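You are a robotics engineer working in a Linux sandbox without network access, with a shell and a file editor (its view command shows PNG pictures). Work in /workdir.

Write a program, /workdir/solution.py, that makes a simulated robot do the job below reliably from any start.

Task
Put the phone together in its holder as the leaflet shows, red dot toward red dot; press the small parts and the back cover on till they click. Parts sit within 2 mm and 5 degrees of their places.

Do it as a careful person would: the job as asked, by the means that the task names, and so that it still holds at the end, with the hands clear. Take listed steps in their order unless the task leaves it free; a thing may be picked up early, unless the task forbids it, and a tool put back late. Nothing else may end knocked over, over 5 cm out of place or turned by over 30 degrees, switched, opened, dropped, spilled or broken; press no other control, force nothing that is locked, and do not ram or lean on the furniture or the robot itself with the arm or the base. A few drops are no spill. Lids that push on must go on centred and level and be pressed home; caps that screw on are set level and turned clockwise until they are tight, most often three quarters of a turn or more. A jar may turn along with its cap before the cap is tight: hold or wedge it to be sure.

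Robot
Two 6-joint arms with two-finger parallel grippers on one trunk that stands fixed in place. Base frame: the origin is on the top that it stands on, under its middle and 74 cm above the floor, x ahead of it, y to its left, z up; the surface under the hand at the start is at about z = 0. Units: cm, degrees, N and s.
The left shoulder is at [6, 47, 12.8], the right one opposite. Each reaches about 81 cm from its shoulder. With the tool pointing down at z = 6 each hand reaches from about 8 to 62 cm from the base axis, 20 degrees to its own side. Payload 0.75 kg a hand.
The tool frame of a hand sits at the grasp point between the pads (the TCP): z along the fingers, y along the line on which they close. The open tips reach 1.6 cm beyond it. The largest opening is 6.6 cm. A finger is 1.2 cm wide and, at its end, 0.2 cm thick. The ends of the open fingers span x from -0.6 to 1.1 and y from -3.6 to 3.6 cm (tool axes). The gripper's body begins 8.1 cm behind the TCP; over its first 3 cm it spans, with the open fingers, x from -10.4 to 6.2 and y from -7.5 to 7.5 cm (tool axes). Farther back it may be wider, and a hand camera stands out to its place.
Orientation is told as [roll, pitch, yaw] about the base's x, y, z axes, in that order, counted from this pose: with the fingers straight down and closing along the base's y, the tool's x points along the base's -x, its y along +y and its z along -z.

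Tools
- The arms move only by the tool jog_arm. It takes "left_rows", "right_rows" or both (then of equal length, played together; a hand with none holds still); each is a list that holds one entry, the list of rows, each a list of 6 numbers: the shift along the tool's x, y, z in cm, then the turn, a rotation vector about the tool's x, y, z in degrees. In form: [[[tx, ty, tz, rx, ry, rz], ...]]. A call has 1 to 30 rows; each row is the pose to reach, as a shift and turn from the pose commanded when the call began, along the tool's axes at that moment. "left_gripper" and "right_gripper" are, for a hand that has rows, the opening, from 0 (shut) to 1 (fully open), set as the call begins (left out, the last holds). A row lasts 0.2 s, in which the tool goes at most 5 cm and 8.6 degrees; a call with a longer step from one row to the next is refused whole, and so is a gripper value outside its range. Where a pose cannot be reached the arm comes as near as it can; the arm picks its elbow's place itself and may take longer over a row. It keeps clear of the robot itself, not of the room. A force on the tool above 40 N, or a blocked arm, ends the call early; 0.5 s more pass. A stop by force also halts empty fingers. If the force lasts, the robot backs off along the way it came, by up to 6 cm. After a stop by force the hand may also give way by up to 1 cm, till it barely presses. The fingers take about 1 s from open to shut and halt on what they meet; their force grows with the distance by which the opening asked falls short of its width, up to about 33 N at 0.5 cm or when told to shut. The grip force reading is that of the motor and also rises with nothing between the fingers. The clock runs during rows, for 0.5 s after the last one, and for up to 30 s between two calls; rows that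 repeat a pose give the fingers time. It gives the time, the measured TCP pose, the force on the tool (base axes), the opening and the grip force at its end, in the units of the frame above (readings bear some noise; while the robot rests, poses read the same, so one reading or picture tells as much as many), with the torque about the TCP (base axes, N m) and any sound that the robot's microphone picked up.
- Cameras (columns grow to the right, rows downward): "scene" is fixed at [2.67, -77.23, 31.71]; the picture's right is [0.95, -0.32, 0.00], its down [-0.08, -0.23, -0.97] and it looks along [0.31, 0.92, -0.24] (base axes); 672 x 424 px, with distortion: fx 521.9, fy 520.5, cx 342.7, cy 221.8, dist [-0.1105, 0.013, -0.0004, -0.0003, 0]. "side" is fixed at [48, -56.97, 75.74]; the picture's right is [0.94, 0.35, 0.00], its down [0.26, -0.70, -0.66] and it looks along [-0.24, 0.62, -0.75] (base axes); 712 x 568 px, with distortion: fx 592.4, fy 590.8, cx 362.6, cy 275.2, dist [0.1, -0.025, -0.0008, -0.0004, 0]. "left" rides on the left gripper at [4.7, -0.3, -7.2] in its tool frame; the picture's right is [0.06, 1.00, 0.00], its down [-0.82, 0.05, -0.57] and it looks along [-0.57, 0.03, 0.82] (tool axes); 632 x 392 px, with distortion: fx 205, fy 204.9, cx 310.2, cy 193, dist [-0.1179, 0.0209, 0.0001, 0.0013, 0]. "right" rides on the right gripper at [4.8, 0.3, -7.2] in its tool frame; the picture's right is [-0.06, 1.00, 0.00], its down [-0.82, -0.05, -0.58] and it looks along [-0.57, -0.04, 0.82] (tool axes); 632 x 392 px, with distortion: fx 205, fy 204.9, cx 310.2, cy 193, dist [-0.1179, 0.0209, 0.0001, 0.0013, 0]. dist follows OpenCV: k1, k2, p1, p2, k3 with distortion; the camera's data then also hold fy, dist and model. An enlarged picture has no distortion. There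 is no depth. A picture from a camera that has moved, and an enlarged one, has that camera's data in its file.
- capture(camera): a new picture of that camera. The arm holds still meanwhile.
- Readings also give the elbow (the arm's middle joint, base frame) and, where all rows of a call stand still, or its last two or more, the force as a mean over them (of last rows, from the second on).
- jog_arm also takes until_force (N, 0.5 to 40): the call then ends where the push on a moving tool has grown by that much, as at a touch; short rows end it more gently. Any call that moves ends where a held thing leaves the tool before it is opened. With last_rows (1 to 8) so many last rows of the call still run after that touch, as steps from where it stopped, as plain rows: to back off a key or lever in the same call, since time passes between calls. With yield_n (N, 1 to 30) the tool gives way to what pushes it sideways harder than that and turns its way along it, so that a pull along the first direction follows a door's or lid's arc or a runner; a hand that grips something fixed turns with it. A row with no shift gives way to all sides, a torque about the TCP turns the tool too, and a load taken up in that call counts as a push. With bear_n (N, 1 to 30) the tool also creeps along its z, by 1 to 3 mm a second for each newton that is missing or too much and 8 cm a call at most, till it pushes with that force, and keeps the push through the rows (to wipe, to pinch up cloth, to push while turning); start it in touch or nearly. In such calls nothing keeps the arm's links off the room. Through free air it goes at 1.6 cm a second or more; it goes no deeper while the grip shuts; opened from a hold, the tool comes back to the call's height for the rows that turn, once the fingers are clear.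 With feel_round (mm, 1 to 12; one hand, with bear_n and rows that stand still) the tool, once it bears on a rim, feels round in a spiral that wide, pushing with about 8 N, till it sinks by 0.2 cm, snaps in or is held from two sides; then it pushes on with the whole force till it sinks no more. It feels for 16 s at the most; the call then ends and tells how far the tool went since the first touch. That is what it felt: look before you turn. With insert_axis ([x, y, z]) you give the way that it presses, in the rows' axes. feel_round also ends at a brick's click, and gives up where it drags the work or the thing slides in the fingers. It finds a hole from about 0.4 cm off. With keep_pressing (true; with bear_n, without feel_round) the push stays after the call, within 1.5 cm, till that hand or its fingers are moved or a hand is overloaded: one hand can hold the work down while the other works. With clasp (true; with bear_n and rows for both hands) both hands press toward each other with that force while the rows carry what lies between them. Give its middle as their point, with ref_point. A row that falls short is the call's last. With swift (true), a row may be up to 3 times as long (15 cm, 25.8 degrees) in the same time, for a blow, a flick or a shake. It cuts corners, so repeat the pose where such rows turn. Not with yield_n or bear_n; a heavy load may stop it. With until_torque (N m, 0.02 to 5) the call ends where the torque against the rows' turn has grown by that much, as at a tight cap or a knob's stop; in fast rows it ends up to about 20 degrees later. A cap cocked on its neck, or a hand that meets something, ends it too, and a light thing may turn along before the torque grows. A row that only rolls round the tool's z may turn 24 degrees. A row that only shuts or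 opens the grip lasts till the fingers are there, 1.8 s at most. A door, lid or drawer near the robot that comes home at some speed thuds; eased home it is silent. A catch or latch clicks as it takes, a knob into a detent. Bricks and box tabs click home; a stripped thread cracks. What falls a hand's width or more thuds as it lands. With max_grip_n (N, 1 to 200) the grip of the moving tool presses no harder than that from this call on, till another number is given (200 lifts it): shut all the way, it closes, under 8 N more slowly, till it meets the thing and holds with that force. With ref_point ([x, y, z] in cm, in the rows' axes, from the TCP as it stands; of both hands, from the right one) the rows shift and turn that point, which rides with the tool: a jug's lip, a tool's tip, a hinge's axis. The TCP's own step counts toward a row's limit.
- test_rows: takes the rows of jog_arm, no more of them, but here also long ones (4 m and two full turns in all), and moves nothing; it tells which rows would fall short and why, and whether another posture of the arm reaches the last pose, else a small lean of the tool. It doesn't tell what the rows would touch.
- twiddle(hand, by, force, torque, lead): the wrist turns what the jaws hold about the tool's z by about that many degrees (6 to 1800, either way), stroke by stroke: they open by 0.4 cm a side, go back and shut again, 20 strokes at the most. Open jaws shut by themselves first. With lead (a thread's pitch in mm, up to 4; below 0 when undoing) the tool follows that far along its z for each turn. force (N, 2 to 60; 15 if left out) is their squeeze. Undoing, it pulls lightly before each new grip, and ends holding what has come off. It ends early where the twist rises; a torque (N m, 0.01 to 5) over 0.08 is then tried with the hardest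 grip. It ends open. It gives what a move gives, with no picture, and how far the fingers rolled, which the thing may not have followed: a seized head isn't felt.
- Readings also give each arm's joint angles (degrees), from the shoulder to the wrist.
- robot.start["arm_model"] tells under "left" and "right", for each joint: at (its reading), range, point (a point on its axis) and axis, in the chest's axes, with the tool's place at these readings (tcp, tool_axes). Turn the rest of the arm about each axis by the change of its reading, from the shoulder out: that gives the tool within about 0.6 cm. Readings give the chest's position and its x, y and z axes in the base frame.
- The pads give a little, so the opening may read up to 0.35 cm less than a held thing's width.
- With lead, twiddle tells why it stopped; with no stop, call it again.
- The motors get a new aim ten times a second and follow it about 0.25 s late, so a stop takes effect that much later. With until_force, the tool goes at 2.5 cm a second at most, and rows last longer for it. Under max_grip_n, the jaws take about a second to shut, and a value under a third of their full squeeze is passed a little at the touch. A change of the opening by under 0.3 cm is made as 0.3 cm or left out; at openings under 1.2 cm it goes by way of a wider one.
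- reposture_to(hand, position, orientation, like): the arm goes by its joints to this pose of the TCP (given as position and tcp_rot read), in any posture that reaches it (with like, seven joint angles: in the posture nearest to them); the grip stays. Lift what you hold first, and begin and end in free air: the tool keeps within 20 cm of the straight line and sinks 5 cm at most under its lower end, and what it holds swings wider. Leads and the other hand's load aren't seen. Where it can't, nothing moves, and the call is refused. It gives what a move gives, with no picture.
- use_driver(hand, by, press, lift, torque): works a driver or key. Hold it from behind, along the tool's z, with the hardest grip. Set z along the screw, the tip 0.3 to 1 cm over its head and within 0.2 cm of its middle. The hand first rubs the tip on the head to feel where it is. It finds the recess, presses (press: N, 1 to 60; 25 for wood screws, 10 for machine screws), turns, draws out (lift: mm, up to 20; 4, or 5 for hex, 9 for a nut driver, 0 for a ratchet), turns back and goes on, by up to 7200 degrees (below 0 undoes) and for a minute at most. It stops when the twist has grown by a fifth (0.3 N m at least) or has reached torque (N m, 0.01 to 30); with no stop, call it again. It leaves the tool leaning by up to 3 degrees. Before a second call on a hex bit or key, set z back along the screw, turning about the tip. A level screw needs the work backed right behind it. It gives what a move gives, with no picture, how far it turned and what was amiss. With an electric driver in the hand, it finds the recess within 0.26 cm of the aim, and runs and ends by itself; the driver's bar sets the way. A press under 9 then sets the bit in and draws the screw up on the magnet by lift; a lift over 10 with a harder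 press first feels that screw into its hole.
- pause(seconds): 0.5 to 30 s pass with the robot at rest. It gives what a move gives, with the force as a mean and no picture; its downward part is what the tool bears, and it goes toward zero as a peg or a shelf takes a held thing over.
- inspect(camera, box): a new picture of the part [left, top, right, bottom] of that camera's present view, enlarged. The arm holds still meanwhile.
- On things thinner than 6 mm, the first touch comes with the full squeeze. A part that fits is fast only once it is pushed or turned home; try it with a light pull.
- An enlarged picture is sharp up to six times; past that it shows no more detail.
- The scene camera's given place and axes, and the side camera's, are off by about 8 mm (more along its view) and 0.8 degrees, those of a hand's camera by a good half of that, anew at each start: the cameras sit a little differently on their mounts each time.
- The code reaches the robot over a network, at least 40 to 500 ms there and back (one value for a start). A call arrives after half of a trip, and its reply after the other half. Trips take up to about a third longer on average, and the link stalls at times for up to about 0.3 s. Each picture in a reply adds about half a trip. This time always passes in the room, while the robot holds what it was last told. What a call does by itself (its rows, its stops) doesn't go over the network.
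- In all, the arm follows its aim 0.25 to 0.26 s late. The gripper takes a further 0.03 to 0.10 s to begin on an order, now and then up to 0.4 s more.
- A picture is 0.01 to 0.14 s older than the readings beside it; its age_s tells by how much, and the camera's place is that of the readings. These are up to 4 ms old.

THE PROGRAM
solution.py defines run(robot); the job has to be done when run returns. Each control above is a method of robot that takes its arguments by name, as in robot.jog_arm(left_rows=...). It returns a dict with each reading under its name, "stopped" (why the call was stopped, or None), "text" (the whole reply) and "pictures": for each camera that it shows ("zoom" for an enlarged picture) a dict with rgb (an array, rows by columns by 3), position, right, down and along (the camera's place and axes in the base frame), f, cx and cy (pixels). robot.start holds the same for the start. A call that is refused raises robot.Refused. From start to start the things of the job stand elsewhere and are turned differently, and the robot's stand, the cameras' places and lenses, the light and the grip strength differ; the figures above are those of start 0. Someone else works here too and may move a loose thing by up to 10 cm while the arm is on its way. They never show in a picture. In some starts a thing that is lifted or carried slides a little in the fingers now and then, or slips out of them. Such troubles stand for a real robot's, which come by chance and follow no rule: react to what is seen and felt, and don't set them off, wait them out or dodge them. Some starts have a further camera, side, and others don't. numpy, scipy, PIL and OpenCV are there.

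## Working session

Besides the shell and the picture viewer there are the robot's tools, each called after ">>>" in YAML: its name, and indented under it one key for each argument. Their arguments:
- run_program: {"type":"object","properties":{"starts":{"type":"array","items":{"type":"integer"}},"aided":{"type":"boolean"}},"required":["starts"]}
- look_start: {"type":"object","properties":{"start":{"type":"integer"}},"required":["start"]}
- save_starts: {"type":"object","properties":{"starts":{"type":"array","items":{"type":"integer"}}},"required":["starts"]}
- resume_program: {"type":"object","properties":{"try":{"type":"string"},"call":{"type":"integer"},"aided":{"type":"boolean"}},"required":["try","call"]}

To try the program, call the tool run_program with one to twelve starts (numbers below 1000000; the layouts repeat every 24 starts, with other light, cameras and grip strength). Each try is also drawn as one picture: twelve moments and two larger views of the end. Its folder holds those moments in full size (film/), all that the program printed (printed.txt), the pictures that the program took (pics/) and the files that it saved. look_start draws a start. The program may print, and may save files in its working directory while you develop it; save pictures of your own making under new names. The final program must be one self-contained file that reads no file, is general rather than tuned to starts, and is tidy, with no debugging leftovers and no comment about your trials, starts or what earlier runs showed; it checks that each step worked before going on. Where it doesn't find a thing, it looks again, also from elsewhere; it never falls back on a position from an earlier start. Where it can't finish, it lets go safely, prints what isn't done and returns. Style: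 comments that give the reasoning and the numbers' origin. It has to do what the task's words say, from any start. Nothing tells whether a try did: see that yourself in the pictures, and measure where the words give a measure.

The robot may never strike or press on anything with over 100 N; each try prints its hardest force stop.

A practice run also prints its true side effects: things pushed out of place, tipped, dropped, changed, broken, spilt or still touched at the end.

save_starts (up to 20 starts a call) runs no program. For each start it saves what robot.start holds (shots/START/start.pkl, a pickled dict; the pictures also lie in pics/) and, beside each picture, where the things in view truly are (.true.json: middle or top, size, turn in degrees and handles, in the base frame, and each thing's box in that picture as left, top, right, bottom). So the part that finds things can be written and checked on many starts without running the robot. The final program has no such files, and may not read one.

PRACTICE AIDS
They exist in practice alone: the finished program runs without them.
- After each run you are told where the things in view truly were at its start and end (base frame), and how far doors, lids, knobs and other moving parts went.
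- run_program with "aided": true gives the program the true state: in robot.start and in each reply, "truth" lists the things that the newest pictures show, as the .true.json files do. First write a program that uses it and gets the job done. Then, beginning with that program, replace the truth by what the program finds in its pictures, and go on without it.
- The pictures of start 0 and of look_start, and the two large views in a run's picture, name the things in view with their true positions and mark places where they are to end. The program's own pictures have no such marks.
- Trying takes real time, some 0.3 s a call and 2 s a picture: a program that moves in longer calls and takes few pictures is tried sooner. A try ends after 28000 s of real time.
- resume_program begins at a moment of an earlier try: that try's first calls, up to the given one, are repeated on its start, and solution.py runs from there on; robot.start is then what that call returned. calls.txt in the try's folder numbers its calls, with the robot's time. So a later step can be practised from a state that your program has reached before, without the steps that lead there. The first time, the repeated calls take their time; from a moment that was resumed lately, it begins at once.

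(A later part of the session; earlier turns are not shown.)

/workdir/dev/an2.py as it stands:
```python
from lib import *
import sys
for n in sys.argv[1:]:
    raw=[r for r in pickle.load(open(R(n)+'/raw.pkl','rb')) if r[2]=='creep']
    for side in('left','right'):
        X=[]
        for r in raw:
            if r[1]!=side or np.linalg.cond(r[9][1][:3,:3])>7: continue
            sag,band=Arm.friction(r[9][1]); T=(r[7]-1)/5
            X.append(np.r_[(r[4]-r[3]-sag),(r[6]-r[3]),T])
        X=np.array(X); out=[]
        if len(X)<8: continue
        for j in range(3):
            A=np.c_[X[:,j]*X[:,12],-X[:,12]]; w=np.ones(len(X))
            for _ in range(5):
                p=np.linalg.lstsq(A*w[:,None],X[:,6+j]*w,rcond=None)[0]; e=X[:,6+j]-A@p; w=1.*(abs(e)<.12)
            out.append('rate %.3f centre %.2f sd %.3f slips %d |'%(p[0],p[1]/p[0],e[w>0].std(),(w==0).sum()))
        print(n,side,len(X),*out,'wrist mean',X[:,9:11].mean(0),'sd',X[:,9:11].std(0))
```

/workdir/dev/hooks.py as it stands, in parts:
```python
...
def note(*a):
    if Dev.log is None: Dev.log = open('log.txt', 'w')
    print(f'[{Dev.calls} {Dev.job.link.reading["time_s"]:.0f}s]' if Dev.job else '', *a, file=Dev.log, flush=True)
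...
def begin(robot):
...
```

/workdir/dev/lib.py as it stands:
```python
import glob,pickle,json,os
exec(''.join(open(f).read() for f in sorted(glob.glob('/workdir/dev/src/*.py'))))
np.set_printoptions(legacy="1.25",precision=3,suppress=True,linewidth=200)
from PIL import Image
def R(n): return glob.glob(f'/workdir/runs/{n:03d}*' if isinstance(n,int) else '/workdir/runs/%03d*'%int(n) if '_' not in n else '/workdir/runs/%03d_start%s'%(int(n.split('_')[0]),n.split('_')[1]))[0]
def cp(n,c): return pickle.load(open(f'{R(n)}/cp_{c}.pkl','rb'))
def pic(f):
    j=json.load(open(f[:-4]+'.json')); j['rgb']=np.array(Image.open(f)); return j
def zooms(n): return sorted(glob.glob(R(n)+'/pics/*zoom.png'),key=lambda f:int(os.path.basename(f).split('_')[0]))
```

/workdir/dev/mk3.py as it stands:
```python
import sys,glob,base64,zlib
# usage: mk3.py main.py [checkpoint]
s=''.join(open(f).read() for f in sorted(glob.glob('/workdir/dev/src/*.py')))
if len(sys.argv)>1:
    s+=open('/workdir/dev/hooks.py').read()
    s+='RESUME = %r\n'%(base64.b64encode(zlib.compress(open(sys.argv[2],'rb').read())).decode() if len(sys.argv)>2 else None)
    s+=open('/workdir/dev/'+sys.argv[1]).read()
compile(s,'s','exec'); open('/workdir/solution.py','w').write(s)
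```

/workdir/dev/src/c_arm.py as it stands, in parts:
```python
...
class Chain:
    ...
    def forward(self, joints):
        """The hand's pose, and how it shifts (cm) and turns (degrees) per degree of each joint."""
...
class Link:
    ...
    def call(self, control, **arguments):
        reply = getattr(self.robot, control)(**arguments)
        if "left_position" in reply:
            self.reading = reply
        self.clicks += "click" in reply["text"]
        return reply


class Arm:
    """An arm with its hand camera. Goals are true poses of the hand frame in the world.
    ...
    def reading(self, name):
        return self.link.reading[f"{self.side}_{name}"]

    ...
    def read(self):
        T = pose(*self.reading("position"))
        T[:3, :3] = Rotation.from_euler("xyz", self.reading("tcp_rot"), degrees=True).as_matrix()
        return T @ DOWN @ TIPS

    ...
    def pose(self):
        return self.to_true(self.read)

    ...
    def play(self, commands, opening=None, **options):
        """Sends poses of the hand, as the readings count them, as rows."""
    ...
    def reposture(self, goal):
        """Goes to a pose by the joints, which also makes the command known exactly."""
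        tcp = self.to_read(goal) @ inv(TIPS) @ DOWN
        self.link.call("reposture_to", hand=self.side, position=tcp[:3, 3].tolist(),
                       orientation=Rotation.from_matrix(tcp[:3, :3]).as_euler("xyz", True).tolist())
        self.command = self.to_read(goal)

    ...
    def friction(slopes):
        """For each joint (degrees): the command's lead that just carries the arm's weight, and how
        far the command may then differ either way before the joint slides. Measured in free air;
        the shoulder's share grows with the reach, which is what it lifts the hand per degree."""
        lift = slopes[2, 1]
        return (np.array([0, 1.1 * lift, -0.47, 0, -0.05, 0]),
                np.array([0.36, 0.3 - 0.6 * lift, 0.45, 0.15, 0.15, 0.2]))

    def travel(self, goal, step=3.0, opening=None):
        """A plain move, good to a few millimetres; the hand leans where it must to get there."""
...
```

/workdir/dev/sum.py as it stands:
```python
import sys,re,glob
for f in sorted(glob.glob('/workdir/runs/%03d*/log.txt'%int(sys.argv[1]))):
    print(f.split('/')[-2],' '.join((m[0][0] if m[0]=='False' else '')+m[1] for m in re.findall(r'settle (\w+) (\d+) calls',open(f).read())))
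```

View /workdir/dev/m.png

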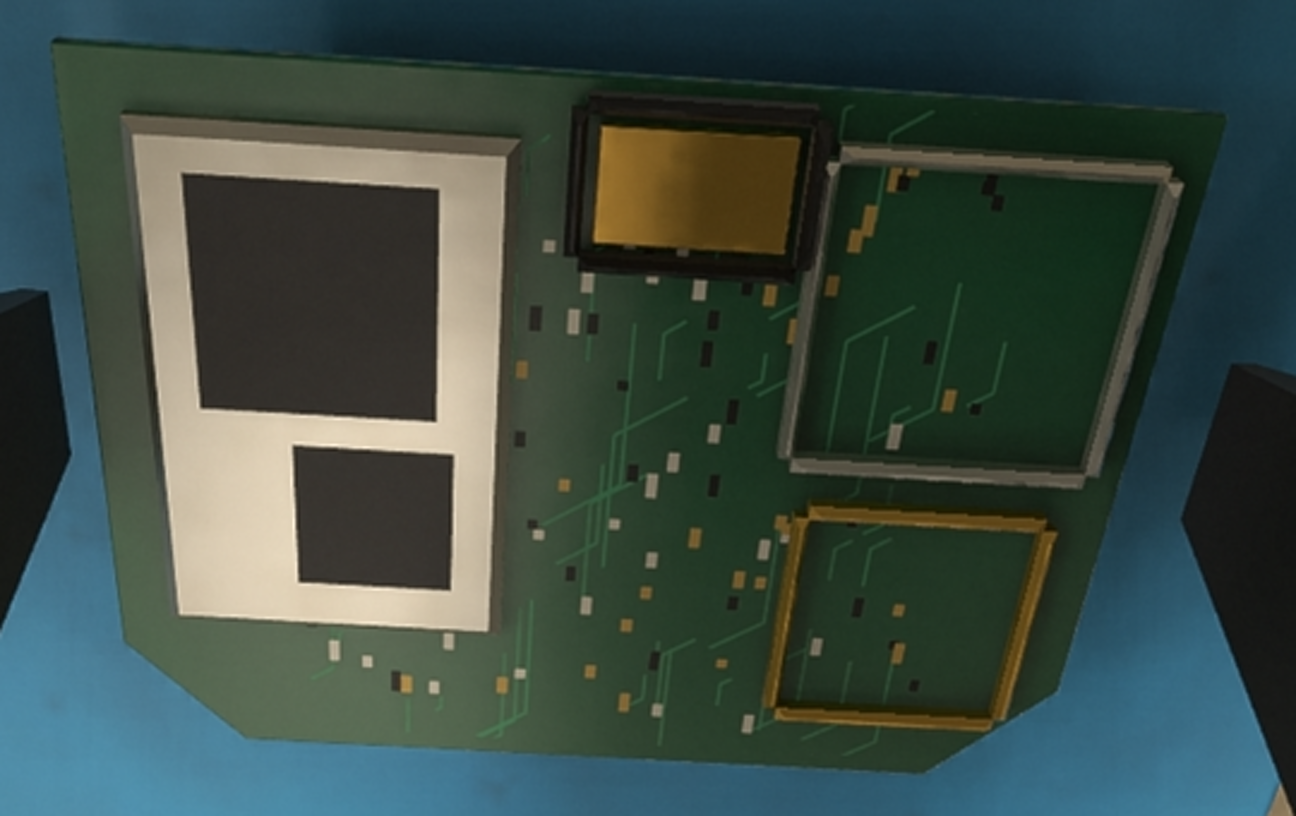

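>>> run_program:
  starts: [0]

```text
start 0: the program ran to its end; ended at 1632 s after 293 calls; force stops 0; side effects: none; picture: runs/032_start0/film.png
truly, at the start (base frame, cm): phone frame middle [28.1, 29.3, 1.8], turned -79.0 degrees; main board middle [36.6, 37.7, 1.5], turned -79.0 degrees; charging board middle [33.8, -10.2, 1.6], turned -84.0 degrees; phone battery middle [25.6, -30.5, 1.6], turned -84.0 degrees; large camera middle [38.1, 30.3, 1.6], turned -79.0 degrees; small camera middle [39.1, 24.8, 1.6], turned -79.0 degrees; loudspeaker middle [32.0, -15.8, 1.6], turned -84.0 degrees; vibration motor middle [36.8, -15.3, 1.6], turned -84.0 degrees; board shield middle [37.8, -25.9, 1.4], turned -84.0 degrees; connector strip middle [33.0, -26.3, 1.3], turned -84.0 degrees; back cover middle [24.2, -16.8, 1.5], turned -84.0 degrees; blue parts board middle [30.3, -21.4, 0.7], turned -84.0 degrees; blue parts board middle [33.2, 30.4, 0.7], turned -79.0 degrees; leaflet middle [62.0, 4.0, 13.3], turned -87.0 degrees
truly, at the end (base frame, cm): phone frame middle [28.1, 29.3, 1.8], turned -79.0 degrees; main board middle [36.6, 37.7, 1.5], turned -79.0 degrees; charging board middle [33.8, -10.2, 1.6], turned -84.0 degrees; phone battery middle [25.6, -30.5, 1.6], turned -84.0 degrees; large camera middle [38.1, 30.3, 1.6], turned -79.0 degrees; small camera middle [39.1, 24.8, 1.6], turned -79.0 degrees; loudspeaker middle [32.0, -15.8, 1.6], turned -84.0 degrees; vibration motor middle [36.8, -15.3, 1.6], turned -84.0 degrees; board shield middle [37.8, -25.9, 1.4], turned -84.0 degrees; connector strip middle [33.0, -26.3, 1.3], turned -84.0 degrees; back cover middle [24.2, -16.8, 1.5], turned -84.0 degrees;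 blue parts board middle [30.3, -21.4, 0.7], turned -84.0 degrees; blue parts board middle [33.2, 30.4, 0.7], turned -79.0 degrees; leaflet middle [62.0, 4.0, 13.3], turned -87.0 degrees
```

```bash
cd /workdir/dev; python3 an2.py 32; python3 sum.py 32
```

```text
32 left 100 rate 0.055 centre -0.01 sd 0.044 slips 0 | rate 0.037 centre -0.14 sd 0.040 slips 3 | rate 0.071 centre 0.03 sd 0.053 slips 13 | wrist mean [ 0.001 -0.003] sd [0.087 0.185]
32 right 146 rate 0.031 centre 0.05 sd 0.024 slips 0 | rate 0.028 centre -0.12 sd 0.051 slips 17 | rate 0.070 centre -0.03 sd 0.059 slips 73 | wrist mean [-0.002 -0.002] sd [0.125 0.322]
032_start0 8 3 13 20 10 4 7 11 5 F23 2 F26 F27 F27 F27 2 9 11 13 5
```

```bash
cd /workdir/dev; python3 - <<'E'
from lib import *
raw=pickle.load(open(R('32')+'/raw.pkl','rb'))
for r in raw:
    if 176<r[0]<=192 or 52<r[0]<62: print(r[0],r[7],'lead',(r[4]-r[3]-Arm.friction(r[9][1])[0]).round(2),'dq',(r[6]-r[3]).round(2),'p',r[9][0][:3,3].round(2),'q',r[6][[2,4]].round(2))
E
```

```text
53 29 lead [-0.1  -0.44  0.23 -0.    0.44  0.11] dq [-0.03 -0.12  0.31 -0.1   0.34  0.04] p [28.52 12.8   4.19] q [100.21  62.79]
54 28 lead [ 0.04 -0.43 -0.2   0.1   0.1   0.07] dq [ 0.05  0.07 -0.34 -0.01  0.27  0.07] p [28.55 12.7   4.3 ] q [99.87 63.07]
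55 29 lead [-0.    0.24 -0.26  0.11 -0.17  0.  ] dq [-0.04  0.14 -0.34  0.05  0.12 -0.05] p [28.65 12.59  4.36] q [99.53 63.18]
56 28 lead [ 0.05  0.45 -0.16  0.06 -0.29  0.05] dq [ 0.04  0.35 -0.21 -0.04 -0.64  0.02] p [28.82 12.33  4.19] q [99.32 62.54]
57 30 lead [ 0.   -0.38  0.27  0.1   0.36  0.03] dq [-0.02 -0.11  0.38 -0.06  0.4   0.03] p [28.63 12.64  4.1 ] q [99.7  62.94]
58 23 lead [ 0.17 -0.43 -0.25  0.16 -0.04  0.  ] dq [ 0.12 -0.07 -0.4   0.03  0.01  0.22] p [28.7  12.38  4.34] q [99.3  62.95]
59 27 lead [-0.13 -0.14  0.27  0.13 -0.05 -0.21] dq [-0.02 -0.    0.03  0.04  0.12 -0.14] p [28.67 12.43  4.33] q [99.33 63.07]
60 29 lead [-0.17 -0.22  0.26  0.09 -0.17 -0.07] dq [-0.15 -0.01  0.12  0.16 -0.14 -0.24] p [28.71 12.48  4.28] q [99.45 62.93]
61 30 lead [-0.02 -0.38  0.27 -0.07 -0.03  0.16] dq [-0.03 -0.07  0.13  0.   -0.06 -0.03] p [28.7  12.53  4.27] q [99.58 62.87]
177 30 lead [ 0.07  0.32 -0.27  0.05 -0.13 -0.05] dq [ 0.03  0.35 -0.58 -0.05  0.1   0.04] p [28.9   3.49  4.03] q [50.29 83.16]
178 30 lead [ 0.2  -0.32  0.27  0.1  -0.22 -0.08] dq [-0.01 -0.16  1.32  0.15 -0.99 -0.06] p [28.79  3.33  3.5 ] q [51.61 82.18]
179 26 lead [ 0.01 -0.52 -0.17 -0.04  0.76 -0.03] dq [ 0.01  0.03 -0.22 -0.3   0.6  -0.03] p [28.82  3.17  3.58] q [51.39 82.78]
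180 26 lead [ 0.07 -0.52 -0.17  0.25  0.16  0.01] dq [-0.02 -0.04 -0.12  0.13  0.11 -0.03] p [28.8   3.2   3.68] q [51.27 82.89]
181 30 lead [ 0.05 -0.53 -0.13  0.12  0.05  0.04] dq [ 0.   -0.16 -0.03 -0.01 -0.03  0.  ] p [28.82  3.25  3.85] q [51.24 82.86]
182 26 lead [ 0.07 -0.53 -0.17  0.13  0.08  0.04] dq [-0.03  0.03  0.06  0.08 -0.27 -0.05] p [28.85  3.31  3.79] q [51.29 82.59]
183 30 lead [ 0.09 -0.52 -0.13  0.05  0.35  0.08] dq [ 0.01 -0.05 -0.06  0.1   0.37  0.1 ] p [28.77  3.24  3.87] q [51.23 82.96]
184 29 lead [ 0.02 -0.52 -0.14 -0.05 -0.02 -0.02] dq [ 0.02 -0.05 -0.06 -0.1  -0.15 -0.07] p [28.82  3.31  3.95] q [51.16 82.81]
185 28 lead [ 0.05 -0.52 -0.15  0.05  0.13  0.05] dq [ 0.01  0.02 -0.5  -0.06  0.13  0.02] p [28.91  3.46  4.19] q [50.66 82.94]
186 30 lead [0.22 0.45 0.01 0.11 0.   0.03] dq [-0.01  0.33 -0.02  0.14 -0.14 -0.03] p [28.87  3.49  3.88] q [50.65 82.8 ]
187 30 lead [ 0.09 -0.52  0.27 -0.03  0.14  0.06] dq [ 0.03 -0.18  1.03 -0.03 -0.53  0.02] p [28.76  3.29  3.52] q [51.67 82.26]
188 25 lead [-0.   -0.51 -0.18 -0.    0.68  0.04] dq [-0.06 -0.03  0.    0.15  0.42  0.03] p [28.69  3.15  3.55] q [51.67 82.69]
189 29 lead [-0.   -0.52 -0.14 -0.16  0.25  0.01] dq [ 0.03 -0.01 -0.05 -0.26  0.39 -0.03] p [28.7   3.01  3.59] q [51.62 83.08]
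190 26 lead [ 0.03 -0.5  -0.17  0.1  -0.14  0.04] dq [-0.02 -0.09 -0.17  0.2  -0.2   0.05] p [28.72  3.19  3.76] q [51.45 82.87]
191 27 lead [ 0.01 -0.52 -0.16 -0.11  0.07 -0.01] dq [-0.02 -0.07  0.13 -0.01 -0.28 -0.02] p [28.77  3.23  3.76] q [51.58 82.59]
192 27 lead [ 0.02 -0.53 -0.16 -0.1   0.35  0.02] dq [ 0.02 -0.08  0.37 -0.21 -0.05 -0.06] p [28.77  3.08  3.65] q [51.95 82.54]
```

```bash
cd /workdir/dev; cat > r2.py <<'E'
def run(robot):
    job=begin(robot); a=job.arms['right']; a.reposture(pose(28,-42,22)); job.arms['left'].reposture(pose(28,42,22))
    G=pose(28.9,3.4,5,90); a.travel(pose(z=2)@G); a.reposture(pose(z=2)@G); a.travel(G)
    q0=a.joints; sag,band=a.friction(a.chain.forward(q0)[1]); j0=np.array(a.reading('joint angles'))
    def step(lead,n,last=None):
        rows=[a.chain.forward(q0+sag+np.r_[lead,0,0,0])[0]]*n
        if last is not None: rows[-1]=a.chain.forward(q0+sag+np.r_[last,0,0,0])[0]
        a.play(rows)
        note(lead,n,last,'q',(a.joints-q0)[1:5],'ja',(np.array(a.reading('joint angles'))-j0)[[1,3,4,5]].round(1),'F',a.reading('contact_force'))
    for k in range(3): step([0,0,0],29)
    for k in range(2):
        for l in ([0,.32,-.27],[0,-.32,.27]): step(l,29)
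    for k in range(2):
        for l in ([0,.32,-.27],[0,-.32,.27]): step(l,29,[0,0,0])
    for l in ([0,0,.27],[0,0,.27],[0,0,-.27],[0,0,-.27],[0,.5,0],[0,.5,0],[0,-.5,0],[0,-.5,0]): step(l,29)
    for k in range(8): step([0,0,.27],2)
E
python3 mk3.py r2.py
```

```text
(no output)
```

>>> run_program:
  starts: [0]

```text
start 0: the program ran to its end; ended at 143 s after 32 calls; force stops 0; side effects: none; picture: runs/033_start0/film.png
truly, at the start (base frame, cm): phone frame middle [28.1, 29.3, 1.8], turned -79.0 degrees; main board middle [36.6, 37.7, 1.5], turned -79.0 degrees; charging board middle [33.8, -10.2, 1.6], turned -84.0 degrees; phone battery middle [25.6, -30.5, 1.6], turned -84.0 degrees; large camera middle [38.1, 30.3, 1.6], turned -79.0 degrees; small camera middle [39.1, 24.8, 1.6], turned -79.0 degrees; loudspeaker middle [32.0, -15.8, 1.6], turned -84.0 degrees; vibration motor middle [36.8, -15.3, 1.6], turned -84.0 degrees; board shield middle [37.8, -25.9, 1.4], turned -84.0 degrees; connector strip middle [33.0, -26.3, 1.3], turned -84.0 degrees; back cover middle [24.2, -16.8, 1.5], turned -84.0 degrees; blue parts board middle [30.3, -21.4, 0.7], turned -84.0 degrees; blue parts board middle [33.2, 30.4, 0.7], turned -79.0 degrees; leaflet middle [62.0, 4.0, 13.3], turned -87.0 degrees
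truly, at the end (base frame, cm): phone frame middle [28.1, 29.3, 1.8], turned -79.0 degrees; main board middle [36.6, 37.7, 1.5], turned -79.0 degrees; charging board middle [33.8, -10.2, 1.6], turned -84.0 degrees; phone battery middle [25.6, -30.5, 1.6], turned -84.0 degrees; large camera middle [38.1, 30.3, 1.6], turned -79.0 degrees; small camera middle [39.1, 24.8, 1.6], turned -79.0 degrees; loudspeaker middle [32.0, -15.8, 1.6], turned -84.0 degrees; vibration motor middle [36.8, -15.3, 1.6], turned -84.0 degrees; board shield middle [37.8, -25.9, 1.4], turned -84.0 degrees; connector strip middle [33.0, -26.3, 1.3], turned -84.0 degrees; back cover middle [24.2, -16.8, 1.5], turned -84.0 degrees; blue parts board middle [30.3, -21.4, 0.7], turned -84.0 degrees; blue parts board middle [33.2, 30.4, 0.7], turned -79.0 degrees; leaflet middle [62.0, 4.0, 13.3], turned -87.0 degrees
```

```bash
cd /workdir/runs/033*; sed 's/  */ /g' log.txt
```

```text
[6 17s] [0, 0, 0] 29 None q [0.05 0.07 0.01 0.11] ja [0. 0.1 0.1 0. ] F [-1.1, -1.7, -0.2]
[7 23s] [0, 0, 0] 29 None q [0.01 0.11 0.05 0.01] ja [0.1 0. 0.1 0. ] F [-1.3, -1.6, 0.1]
[8 30s] [0, 0, 0] 29 None q [ 0.06 -0. 0.05 0.07] ja [0.1 0. 0.1 0. ] F [-0.5, -0.3, -0.6]
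[9 36s] [0, 0.32, -0.27] 29 None q [ 0.04 0.19 0.04 -0.32] ja [ 0.1 0. 0.1 -0.2] F [-0.7, -0.2, 1.0]
[10 43s] [0, -0.32, 0.27] 29 None q [0.08 0.09 0.1 0.09] ja [0.1 0.1 0.1 0. ] F [0.8, 3.3, -0.4]
[11 49s] [0, 0.32, -0.27] 29 None q [ 0.09 0.07 0.05 -0.02] ja [0.1 0. 0.2 0. ] F [-1.7, -3.3, 0.2]
[12 56s] [0, -0.32, 0.27] 29 None q [0.07 0.11 0.14 0. ] ja [0.1 0. 0.2 0. ] F [0.6, 1.1, -1.3]
[13 62s] [0, 0.32, -0.27] 29 [0, 0, 0] q [ 0.21 -0.19 0.05 0.1 ] ja [ 0.2 -0.1 0.2 0. ] F [-0.5, -1.7, -1.3]
[14 69s] [0, -0.32, 0.27] 29 [0, 0, 0] q [ 0.15 -0.07 0.14 0.09] ja [ 0.1 -0.1 0.2 0. ] F [0.5, 1.2, 0.1]
[15 76s] [0, 0.32, -0.27] 29 [0, 0, 0] q [ 0.19 -0.19 0.09 0.04] ja [ 0.2 -0.2 0.2 0. ] F [-1.3, -3.0, 0.9]
[16 82s] [0, -0.32, 0.27] 29 [0, 0, 0] q [ 0.28 -0.41 0.06 0.48] ja [ 0.2 -0.3 0.2 0.4] F [-2.3, -3.5, -0.8]
[17 88s] [0, 0, 0.27] 29 None q [ 0.26 0.17 0.05 -0.3 ] ja [ 0.2 0.3 0.2 -0.4] F [1.3, 2.4, -0.2]
[18 95s] [0, 0, 0.27] 29 None q [ 0.19 0.37 0.14 -0.39] ja [ 0.2 0.4 0.2 -0.4] F [0.1, 2.5, 0.7]
[19 102s] [0, 0, -0.27] 29 None q [ 0.21 -0.01 -0.13 -0.15] ja [ 0.1 0.1 0. -0.2] F [0.9, 1.6, -0.9]
[20 108s] [0, 0, -0.27] 29 None q [ 0.23 -0.1 -0.13 -0.08] ja [ 0.1 0.1 -0.1 -0.3] F [0.5, 1.5, 0.2]
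[21 115s] [0, 0.5, 0] 29 None q [ 0.25 0.04 -0.12 -0.03] ja [ 0.3 0. 0. -0.1] F [-1.3, -4.1, -0.3]
[22 121s] [0, 0.5, 0] 29 None q [ 0.35 -0.06 -0.03 0.02] ja [0.3 0. 0. 0. ] F [0.1, -2.7, -0.2]
[23 128s] [0, -0.5, 0] 29 None q [ 0.25 0.01 0.13 -0.31] ja [ 0.2 0. 0.2 -0.3] F [1.5, 3.6, -0.7]
[24 134s] [0, -0.5, 0] 29 None q [ 0.17 0.05 0.13 -0.27] ja [ 0.1 0.1 0.2 -0.3] F [1.0, 2.7, -0.5]
[25 135s] [0, 0, 0.27] 2 None q [ 0.13 0.1 -0.07 0.41] ja [0.1 0.1 0. 0.4] F [-2.8, -5.0, -0.5]
[26 136s] [0, 0, 0.27] 2 None q [ 0.14 -0.01 -0.07 0.5 ] ja [0.1 0. 0. 0.5] F [-2.9, -6.6, -0.9]
[27 138s] [0, 0, 0.27] 2 None q [ 0.19 -0.12 -0.07 0.56] ja [ 0.1 -0.1 0. 0.5] F [-1.9, -5.4, -2.1]
[28 139s] [0, 0, 0.27] 2 None q [ 0.23 -0.22 -0.07 0.63] ja [ 0.2 -0.1 0. 0.5] F [-3.4, -5.7, -0.1]
[29 140s] [0, 0, 0.27] 2 None q [ 0.17 -0.13 -0.02 0.51] ja [ 0.2 -0.1 0. 0.5] F [-2.3, -5.2, -0.9]
[30 141s] [0, 0, 0.27] 2 None q [ 0.19 -0.19 -0.02 0.53] ja [ 0.2 -0.2 0. 0.5] F [-2.2, -5.3, -0.6]
[31 142s] [0, 0, 0.27] 2 None q [ 0.22 -0.25 -0.02 0.57] ja [ 0.2 -0.2 0. 0.5] F [-2.6, -4.9, -0.8]
[32 143s] [0, 0, 0.27] 2 None q [ 0.25 -0.3 -0.02 0.59] ja [ 0.2 -0.2 0. 0.5] F [-2.1, -3.5, -0.9]
```

```bash
cd /workdir/dev; cat > r2.py <<'E'
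def run(robot):
    job=begin(robot); a=job.arms['right']; a.reposture(pose(28,-42,22)); job.arms['left'].reposture(pose(28,42,22))
    G=pose(28.9,3.4,5,90); a.travel(pose(z=2)@G); a.reposture(pose(z=2)@G); a.travel(G)
    q0=a.joints; sag,band=a.friction(a.chain.forward(q0)[1]); j0=np.array(a.reading('joint angles')); out={}
    def tau():
        S=a.chain.forward(a.joints)[1]; F=np.array(a.reading('contact_force')); M=np.array(a.reading('torque'))*100+np.cross(np.array(a.reading('position'))-a.read[:3,3],F)
        return -(np.degrees(S[:3].T@F)+S[3:].T@M)/100
    def step(tag,lead,n=3,dither=0,move=np.eye(4)):
        rows=[a.chain.forward(q0+sag+np.r_[lead,0,0,dither*(-1)**k*(k<n-1)])[0]@move for k in range(n)]
        a.play(rows); out.setdefault(tag,[]).append(np.r_[a.joints-q0,tau()])
    step('0',[0,0,0],9,1)
    for k in range(14): step('roll',[0,0,0],move=pose(yaw=.1*k))
    step('0',[0,0,0],9,1)
    for k in range(14): step('z',[0,0,0],move=pose(z=.03*k))
    step('0',[0,0,0],9,1)
    for k in range(14): step('y',[0,0,0],move=pose(y=.03*k))
    for d in (0,.3,.6,1.2):
        step('0',[0,0,0],9,1)
        for l in ([0,-.5,0],[0,0,.27],[0,.32,-.27],[0,-.32,.27],[0,0,0]): step('dither%g'%d,l,14,d)
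    pickle.dump(out,open('rec.pkl','wb'))
E
python3 mk3.py r2.py
```

```text
(no output)
```

>>> run_program:
  starts: [0]

```text
start 0: the program ran to its end; ended at 154 s after 74 calls; force stops 0; side effects: none; picture: runs/034_start0/film.png
truly, at the start (base frame, cm): phone frame middle [28.1, 29.3, 1.8], turned -79.0 degrees; main board middle [36.6, 37.7, 1.5], turned -79.0 degrees; charging board middle [33.8, -10.2, 1.6], turned -84.0 degrees; phone battery middle [25.6, -30.5, 1.6], turned -84.0 degrees; large camera middle [38.1, 30.3, 1.6], turned -79.0 degrees; small camera middle [39.1, 24.8, 1.6], turned -79.0 degrees; loudspeaker middle [32.0, -15.8, 1.6], turned -84.0 degrees; vibration motor middle [36.8, -15.3, 1.6], turned -84.0 degrees; board shield middle [37.8, -25.9, 1.4], turned -84.0 degrees; connector strip middle [33.0, -26.3, 1.3], turned -84.0 degrees; back cover middle [24.2, -16.8, 1.5], turned -84.0 degrees; blue parts board middle [30.3, -21.4, 0.7], turned -84.0 degrees; blue parts board middle [33.2, 30.4, 0.7], turned -79.0 degrees; leaflet middle [62.0, 4.0, 13.3], turned -87.0 degrees
truly, at the end (base frame, cm): phone frame middle [28.1, 29.3, 1.8], turned -79.0 degrees; main board middle [36.6, 37.7, 1.5], turned -79.0 degrees; charging board middle [33.8, -10.2, 1.6], turned -84.0 degrees; phone battery middle [25.6, -30.5, 1.6], turned -84.0 degrees; large camera middle [38.1, 30.3, 1.6], turned -79.0 degrees; small camera middle [39.1, 24.8, 1.6], turned -79.0 degrees; loudspeaker middle [32.0, -15.8, 1.6], turned -84.0 degrees; vibration motor middle [36.8, -15.3, 1.6], turned -84.0 degrees; board shield middle [37.8, -25.9, 1.4], turned -84.0 degrees; connector strip middle [33.0, -26.3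, 1.3], turned -84.0 degrees; back cover middle [24.2, -16.8, 1.5], turned -84.0 degrees; blue parts board middle [30.3, -21.4, 0.7], turned -84.0 degrees; blue parts board middle [33.2, 30.4, 0.7], turned -79.0 degrees; leaflet middle [62.0, 4.0, 13.3], turned -87.0 degrees
```

```bash
cd /workdir/dev; python3 - <<'E'
from lib import *
np.set_printoptions(precision=2)
o=pickle.load(open(R(34)+'/rec.pkl','rb')); o={k:np.array(v) for k,v in o.items()}
print('roll q',o['roll'][:,5],'\n tau',o['roll'][:,11])
print('z q2',o['z'][:,1],'\n tau2',o['z'][:,7],'\n tau3',o['z'][:,8],'\n tau5',o['z'][:,10])
print('y q1',o['y'][:,0],'\n tau1',o['y'][:,6],'\n tau4',o['y'][:,9])
for k in o:
    if k[0] in 'd0': print(k); print(o[k][:,[1,2,4,5,7,8,10,11]])
E
```

```text
roll q [-0.21 -0.21 -0.24 -0.24 -0.25 -0.32 -0.3  -0.3  -0.62 -0.61 -0.61 -0.74 -0.69 -1.11] 
 tau [ 0.07  0.07 -0.01  0.   -0.02 -0.03 -0.04 -0.06 -0.05 -0.05 -0.06 -0.02 -0.07 -0.02]
z q2 [-0.05 -0.02 -0.05  0.01  0.04  0.09  0.03  0.08  0.08  0.08  0.06  0.05  0.03  0.08] 
 tau2 [-0.48 -1.39 -0.48 -0.74 -0.97 -0.99 -0.35  0.03  0.13 -0.17 -0.49  0.6   0.01  0.17] 
 tau3 [-1.19 -1.55 -0.88 -1.69 -1.58 -1.54 -0.88  0.15  0.2  -0.01 -0.73  0.73  0.57  0.7 ] 
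 tau5 [-0.92 -0.79 -0.6  -1.32 -1.06 -1.04 -0.69  0.13  0.12  0.03 -0.45  0.43  0.58  0.64]
y q1 [-0.02 -0.02 -0.01 -0.    0.02 -0.01 -0.01  0.03  0.    0.01  0.02  0.03  0.06  0.08] 
 tau1 [ 0.2  -0.2  -0.43 -0.09 -0.14 -0.08 -0.15 -0.08  0.06 -0.13 -0.53  0.15  0.19  0.48] 
 tau4 [ 0.05 -0.07 -0.17 -0.06  0.   -0.    0.01  0.01  0.04 -0.01 -0.17  0.05  0.12  0.18]
0
[[-0.08  0.15  0.28 -0.2  -0.53 -1.58 -1.33  0.07]
 [-0.03  0.23 -0.03 -0.35 -0.34 -1.22 -1.06  0.  ]
 [ 0.03  0.22  0.12 -0.2   0.11  0.16  0.08  0.04]
 [-0.02  0.06  0.32 -0.25 -0.75 -1.54 -1.16  0.04]
 [ 0.02  0.21 -0.05 -0.33  0.13 -0.11 -0.2   0.01]
 [ 0.24  0.41 -0.47 -0.42  0.27  1.27  1.11  0.01]
 [ 0.16  0.21 -0.09 -0.21 -0.38 -0.81 -0.59  0.03]]
dither0
[[-0.05 -0.08  0.13  0.04 -0.47 -0.59 -0.33 -0.03]
 [-0.09  0.16 -0.24  0.01  0.45  0.66  0.41 -0.05]
 [-0.02 -0.07  0.14 -0.   -0.9  -1.88 -1.4  -0.01]
 [ 0.02 -0.2   0.4   0.01 -0.11  0.18  0.27 -0.07]
 [ 0.   -0.2   0.33 -0.02  0.19 -0.9  -1.02 -0.02]]
dither0.3
[[ 0.04 -0.46  0.55 -0.04  0.   -0.32 -0.37 -0.02]
 [-0.01  0.34 -0.16  0.04 -0.04 -0.04 -0.    0.01]
 [ 0.14 -0.23  0.13  0.06 -0.18 -0.13 -0.04 -0.  ]
 [ 0.17 -0.25  0.35  0.05  0.22  0.57  0.47  0.02]
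 [ 0.18 -0.26  0.25  0.02 -0.41 -0.71 -0.48 -0.03]]
dither0.6
[[ 0.17 -0.42  0.61  0.1  -0.48 -0.79 -0.56 -0.03]
 [ 0.14  0.46 -0.3   0.13 -0.32 -0.27 -0.07 -0.03]
 [ 0.13 -0.02 -0.46  0.07 -0.14 -0.15 -0.08  0.03]
 [ 0.11  0.45 -0.34 -0.01 -0.32 -0.    0.18  0.03]
 [ 0.12  0.29 -0.55  0.25  0.47  1.14  0.88 -0.03]]
dither1.2
[[ 0.16 -0.12 -0.39  0.37  0.83  1.72  1.28 -0.04]
 [ 0.07  0.33 -0.22  0.18 -0.03  0.08  0.13  0.01]
 [ 0.14 -0.28  0.14  0.27 -0.45 -0.97 -0.74 -0.01]
 [ 0.18 -0.04  0.04  0.27  0.2   0.58  0.45  0.06]
 [ 0.11  0.23 -0.21  0.17 -0.01 -0.34 -0.31  0.  ]]
```

```bash
cd /workdir/dev; python3 - <<'E'
from lib import *
np.set_printoptions(precision=2)
o=pickle.load(open(R(34)+'/rec.pkl','rb')); o={k:np.array(v) for k,v in o.items()}
for k in('roll','z','y'): print(k,'q3',o[k][:,2],'\n  q5',o[k][:,4],'\n  t3',o[k][:,8],'\n  q4',o[k][:,3])
E
cat > r2.py <<'E'
def run(robot):
    job=begin(robot); a=job.arms['right']; a.reposture(pose(28,-42,22)); job.arms['left'].reposture(pose(28,42,22))
    G=pose(28.9,3.4,5,66); a.travel(pose(z=2)@G); a.reposture(pose(z=2)@G); a.travel(G)
    q0=a.joints; sag,band=a.friction(a.chain.forward(q0)[1]); out={}
    a.play([a.chain.forward(q0+sag)[0]]*3)
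    def step(tag,rows):
        job.link.call('jog_arm',right_rows=[rows]); 
        out.setdefault(tag,[]).append(np.r_[a.joints-q0,a.reading('contact_force'),a.reading('torque')])
    Z=[0,0,0,0,0,0]
    for k in range(12): step('still',[Z])
    for s in (1e-4,.003,.02,.1):
        for k in range(12): step('y%g'%s,[[0,s*(-1)**k,0,0,0,0]])
    for k in range(12): step('back',[[0,.3,0,0,0,0],Z,Z])
    for k in range(12): step('backroll',[[0,0,0,0,0,2],Z,Z])
    for k in range(12): step('many',[[0,.002*(i+1)*(-1)**k,0,0,0,0] for i in range(10)])
    for k in range(12): step('still2',[Z]*10)
    pickle.dump(out,open('rec.pkl','wb'))
E
python3 mk3.py r2.py
```

```text
roll q3 [ 0.07 -0.07  0.18  0.32  0.29  0.4   0.28  0.3   0.32  0.19  0.1   0.19  0.17  0.17] 
  q5 [ 0.33  0.41 -0.35 -0.42 -0.41 -0.46 -0.31 -0.32 -0.06  0.02  0.08 -0.05 -0.08  0.19] 
  t3 [-1.15 -1.6   1.08  0.12  0.38 -0.11 -0.07 -0.26 -1.5  -1.1  -1.25 -1.56  0.26 -1.35] 
  q4 [ 0.06  0.06  0.17  0.17  0.17 -0.05 -0.09 -0.09  0.    0.    0.    0.04 -0.05  0.05]
z q3 [ 0.24  0.18  0.21 -0.2  -0.26 -0.4  -0.31 -0.42 -0.42 -0.42 -0.37 -0.19 -0.14 -0.25] 
  q5 [-0.06 -0.02  0.02  0.45  0.49  0.66  0.54  0.6   0.6   0.6   0.58  0.32  0.29  0.43] 
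  t3 [-1.19 -1.55 -0.88 -1.69 -1.58 -1.54 -0.88  0.15  0.2  -0.01 -0.73  0.73  0.57  0.7 ] 
  q4 [0.05 0.05 0.14 0.1  0.1  0.06 0.1  0.1  0.1  0.1  0.1  0.14 0.14 0.1 ]
y q3 [ 0.2   0.06  0.09  0.17 -0.02  0.03  0.04  0.39  0.38  0.4   0.48  0.57  0.74  0.65] 
  q5 [ 0.13  0.06  0.03 -0.    0.13 -0.08 -0.09 -0.44 -0.39 -0.4  -0.44 -0.48 -0.58 -0.46] 
  t3 [ 0.52  0.73  0.62  0.68 -0.07  0.52  1.23  1.26  0.88  0.91  1.57  1.19  1.51  1.3 ] 
  q4 [-0.17 -0.22 -0.22 -0.22 -0.12 -0.04 -0.04 -0.13 -0.04 -0.04 -0.04 -0.04 -0.04 -0.08]
```

>>> run_program:
  starts: [0]

```text
start 0: the program ran to its end; ended at 165 s after 114 calls; force stops 0; side effects: none; picture: runs/035_start0/film.png
truly, at the start (base frame, cm): phone frame middle [28.1, 29.3, 1.8], turned -79.0 degrees; main board middle [36.6, 37.7, 1.5], turned -79.0 degrees; charging board middle [33.8, -10.2, 1.6], turned -84.0 degrees; phone battery middle [25.6, -30.5, 1.6], turned -84.0 degrees; large camera middle [38.1, 30.3, 1.6], turned -79.0 degrees; small camera middle [39.1, 24.8, 1.6], turned -79.0 degrees; loudspeaker middle [32.0, -15.8, 1.6], turned -84.0 degrees; vibration motor middle [36.8, -15.3, 1.6], turned -84.0 degrees; board shield middle [37.8, -25.9, 1.4], turned -84.0 degrees; connector strip middle [33.0, -26.3, 1.3], turned -84.0 degrees; back cover middle [24.2, -16.8, 1.5], turned -84.0 degrees; blue parts board middle [30.3, -21.4, 0.7], turned -84.0 degrees; blue parts board middle [33.2, 30.4, 0.7], turned -79.0 degrees; leaflet middle [62.0, 4.0, 13.3], turned -87.0 degrees
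truly, at the end (base frame, cm): phone frame middle [28.1, 29.3, 1.8], turned -79.0 degrees; main board middle [36.6, 37.7, 1.5], turned -79.0 degrees; charging board middle [33.8, -10.2, 1.6], turned -84.0 degrees; phone battery middle [25.6, -30.5, 1.6], turned -84.0 degrees; large camera middle [38.1, 30.3, 1.6], turned -79.0 degrees; small camera middle [39.1, 24.8, 1.6], turned -79.0 degrees; loudspeaker middle [32.0, -15.8, 1.6], turned -84.0 degrees; vibration motor middle [36.8, -15.3, 1.6], turned -84.0 degrees; board shield middle [37.8, -25.9, 1.4], turned -84.0 degrees; connector strip middle [33.0, -26.3, 1.3], turned -84.0 degrees; back cover middle [24.2, -16.8, 1.5], turned -84.0 degrees; blue parts board middle [30.3, -21.4, 0.7], turned -84.0 degrees; blue parts board middle [33.2, 30.4, 0.7], turned -79.0 degrees; leaflet middle [62.0, 4.0, 13.3], turned -87.0 degrees
```

```bash
cd /workdir/dev; python3 - <<'E'
from lib import *
np.set_printoptions(precision=1)
o=pickle.load(open(R(35)+'/rec.pkl','rb')); o={k:np.array(v) for k,v in o.items()}
for k in o: print(k,'\n  Fr',o[k][:,6:8]@[.41,.91],'\n  q3',o[k][:,2],'q5',o[k][:,4], 'sdM',o[k][:,9:].std(0)*100)
E
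```

```text
still 
  Fr [-5.  -4.5 -3.7 -3.2 -3.2 -3.2 -3.2 -2.4 -2.8 -1.8 -3.3 -2.1] 
  q3 [-0.  -0.  -0.  -0.1  0.1  0.1  0.1  0.1  0.   0.   0.  -0. ] q5 [ 0.   0.   0.   0.1 -0.1 -0.1 -0.1 -0.1 -0.1 -0.1 -0.1 -0.1] sdM [1.9 1.6 2.4]
y0.0001 
  Fr [-1.9 -2.5 -2.3 -1.6 -1.6 -2.1 -2.3 -1.1 -1.9 -1.6 -1.6 -0.9] 
  q3 [-0.   0.   0.  -0.  -0.  -0.  -0.  -0.  -0.  -0.2 -0.3 -0.3] q5 [-0.1 -0.1 -0.1 -0.1 -0.1 -0.1 -0.1 -0.1 -0.1  0.1  0.1  0.1] sdM [2.  2.1 3. ]
y0.003 
  Fr [-2.1 -0.8 -1.7 -1.2 -1.1 -1.7 -0.3 -0.7 -0.9 -1.  -0.9 -1.1] 
  q3 [-0.3 -0.2 -0.2 -0.2 -0.2 -0.2 -0.2 -0.2 -0.2 -0.2 -0.2 -0.2] q5 [0.1 0.1 0.1 0.  0.  0.  0.  0.  0.  0.  0.  0. ] sdM [1.3 2.  1.9]
y0.02 
  Fr [-0.9 -1.2  1.4  3.8  2.6  2.8  1.7  1.6 -2.9 -3.4 -3.3 -2.1] 
  q3 [-0.2 -0.2 -0.2 -0.2 -0.2 -0.1 -0.1 -0.  -0.  -0.2 -0.2 -0. ] q5 [ 0.   0.   0.  -0.  -0.  -0.1 -0.1 -0.1 -0.1  0.2  0.2  0. ] sdM [3.2 2.3 2.2]
y0.1 
  Fr [-1.5 -1.4 -1.2  0.1 -0.2 -1.2 -0.8 -2.2 -1.4 -1.7 -1.2 -2.5] 
  q3 [-0.1 -0.1 -0.1 -0.1 -0.1 -0.1 -0.1 -0.1 -0.2 -0.2 -0.2 -0.2] q5 [0.  0.  0.  0.  0.1 0.1 0.1 0.1 0.1 0.1 0.1 0.1] sdM [1.5 1.4 2.5]
back 
  Fr [ 2.2 -2.1  2.1  5.  -5.3 -5.  -3.7  1.5  1.1  3.5  0.9 -2.2] 
  q3 [-0.1  0.   0.   0.  -0.2 -0.  -0.1 -0.2 -0.1 -0.2 -0.1 -0.2] q5 [-0.1 -0.2 -0.2 -0.2  0.3  0.2  0.2 -0.  -0.1 -0.1 -0.1  0.2] sdM [4.1 2.5 2.4]
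backroll 
  Fr [ 0.5 -1.3  1.1  4.4  5.5 -0.5  4.8 -0.8  6.3 -4.9 -1.2 -5.4] 
  q3 [-0.1 -0.1  0.  -0.1  0.1  0.1  0.2  0.3  0.2  0.3  0.3 -0. ] q5 [-0.1  0.2 -0.1 -0.  -0.4 -0.1 -0.3 -0.1 -0.4  0.1 -0.1  0.3] sdM [4.8 4.1 1.8]
many 
  Fr [-3.6 -3.3  2.5 -2.4 -5.1 -0.7  0.6  1.3  2.9  2.9 -3.6 -2.9] 
  q3 [-0.   0.  -0.2 -0.2 -0.2 -0.4 -0.4 -0.5 -0.4 -0.3 -0.4 -0.3] q5 [0.2 0.1 0.2 0.2 0.2 0.3 0.2 0.3 0.2 0.2 0.5 0.3] sdM [3.5 1.9 2.4]
still2 
  Fr [-2.6 -2.1  4.2  0.5  0.   0.9  1.2  0.3  0.5  0.3  0.5 -0.2] 
  q3 [-0.4 -0.5 -0.5 -0.3 -0.3 -0.3 -0.4 -0.4 -0.4 -0.3 -0.3 -0.3] q5 [0.4 0.4 0.3 0.2 0.2 0.1 0.3 0.3 0.3 0.3 0.3 0.3] sdM [4.  2.3 1.8]
```

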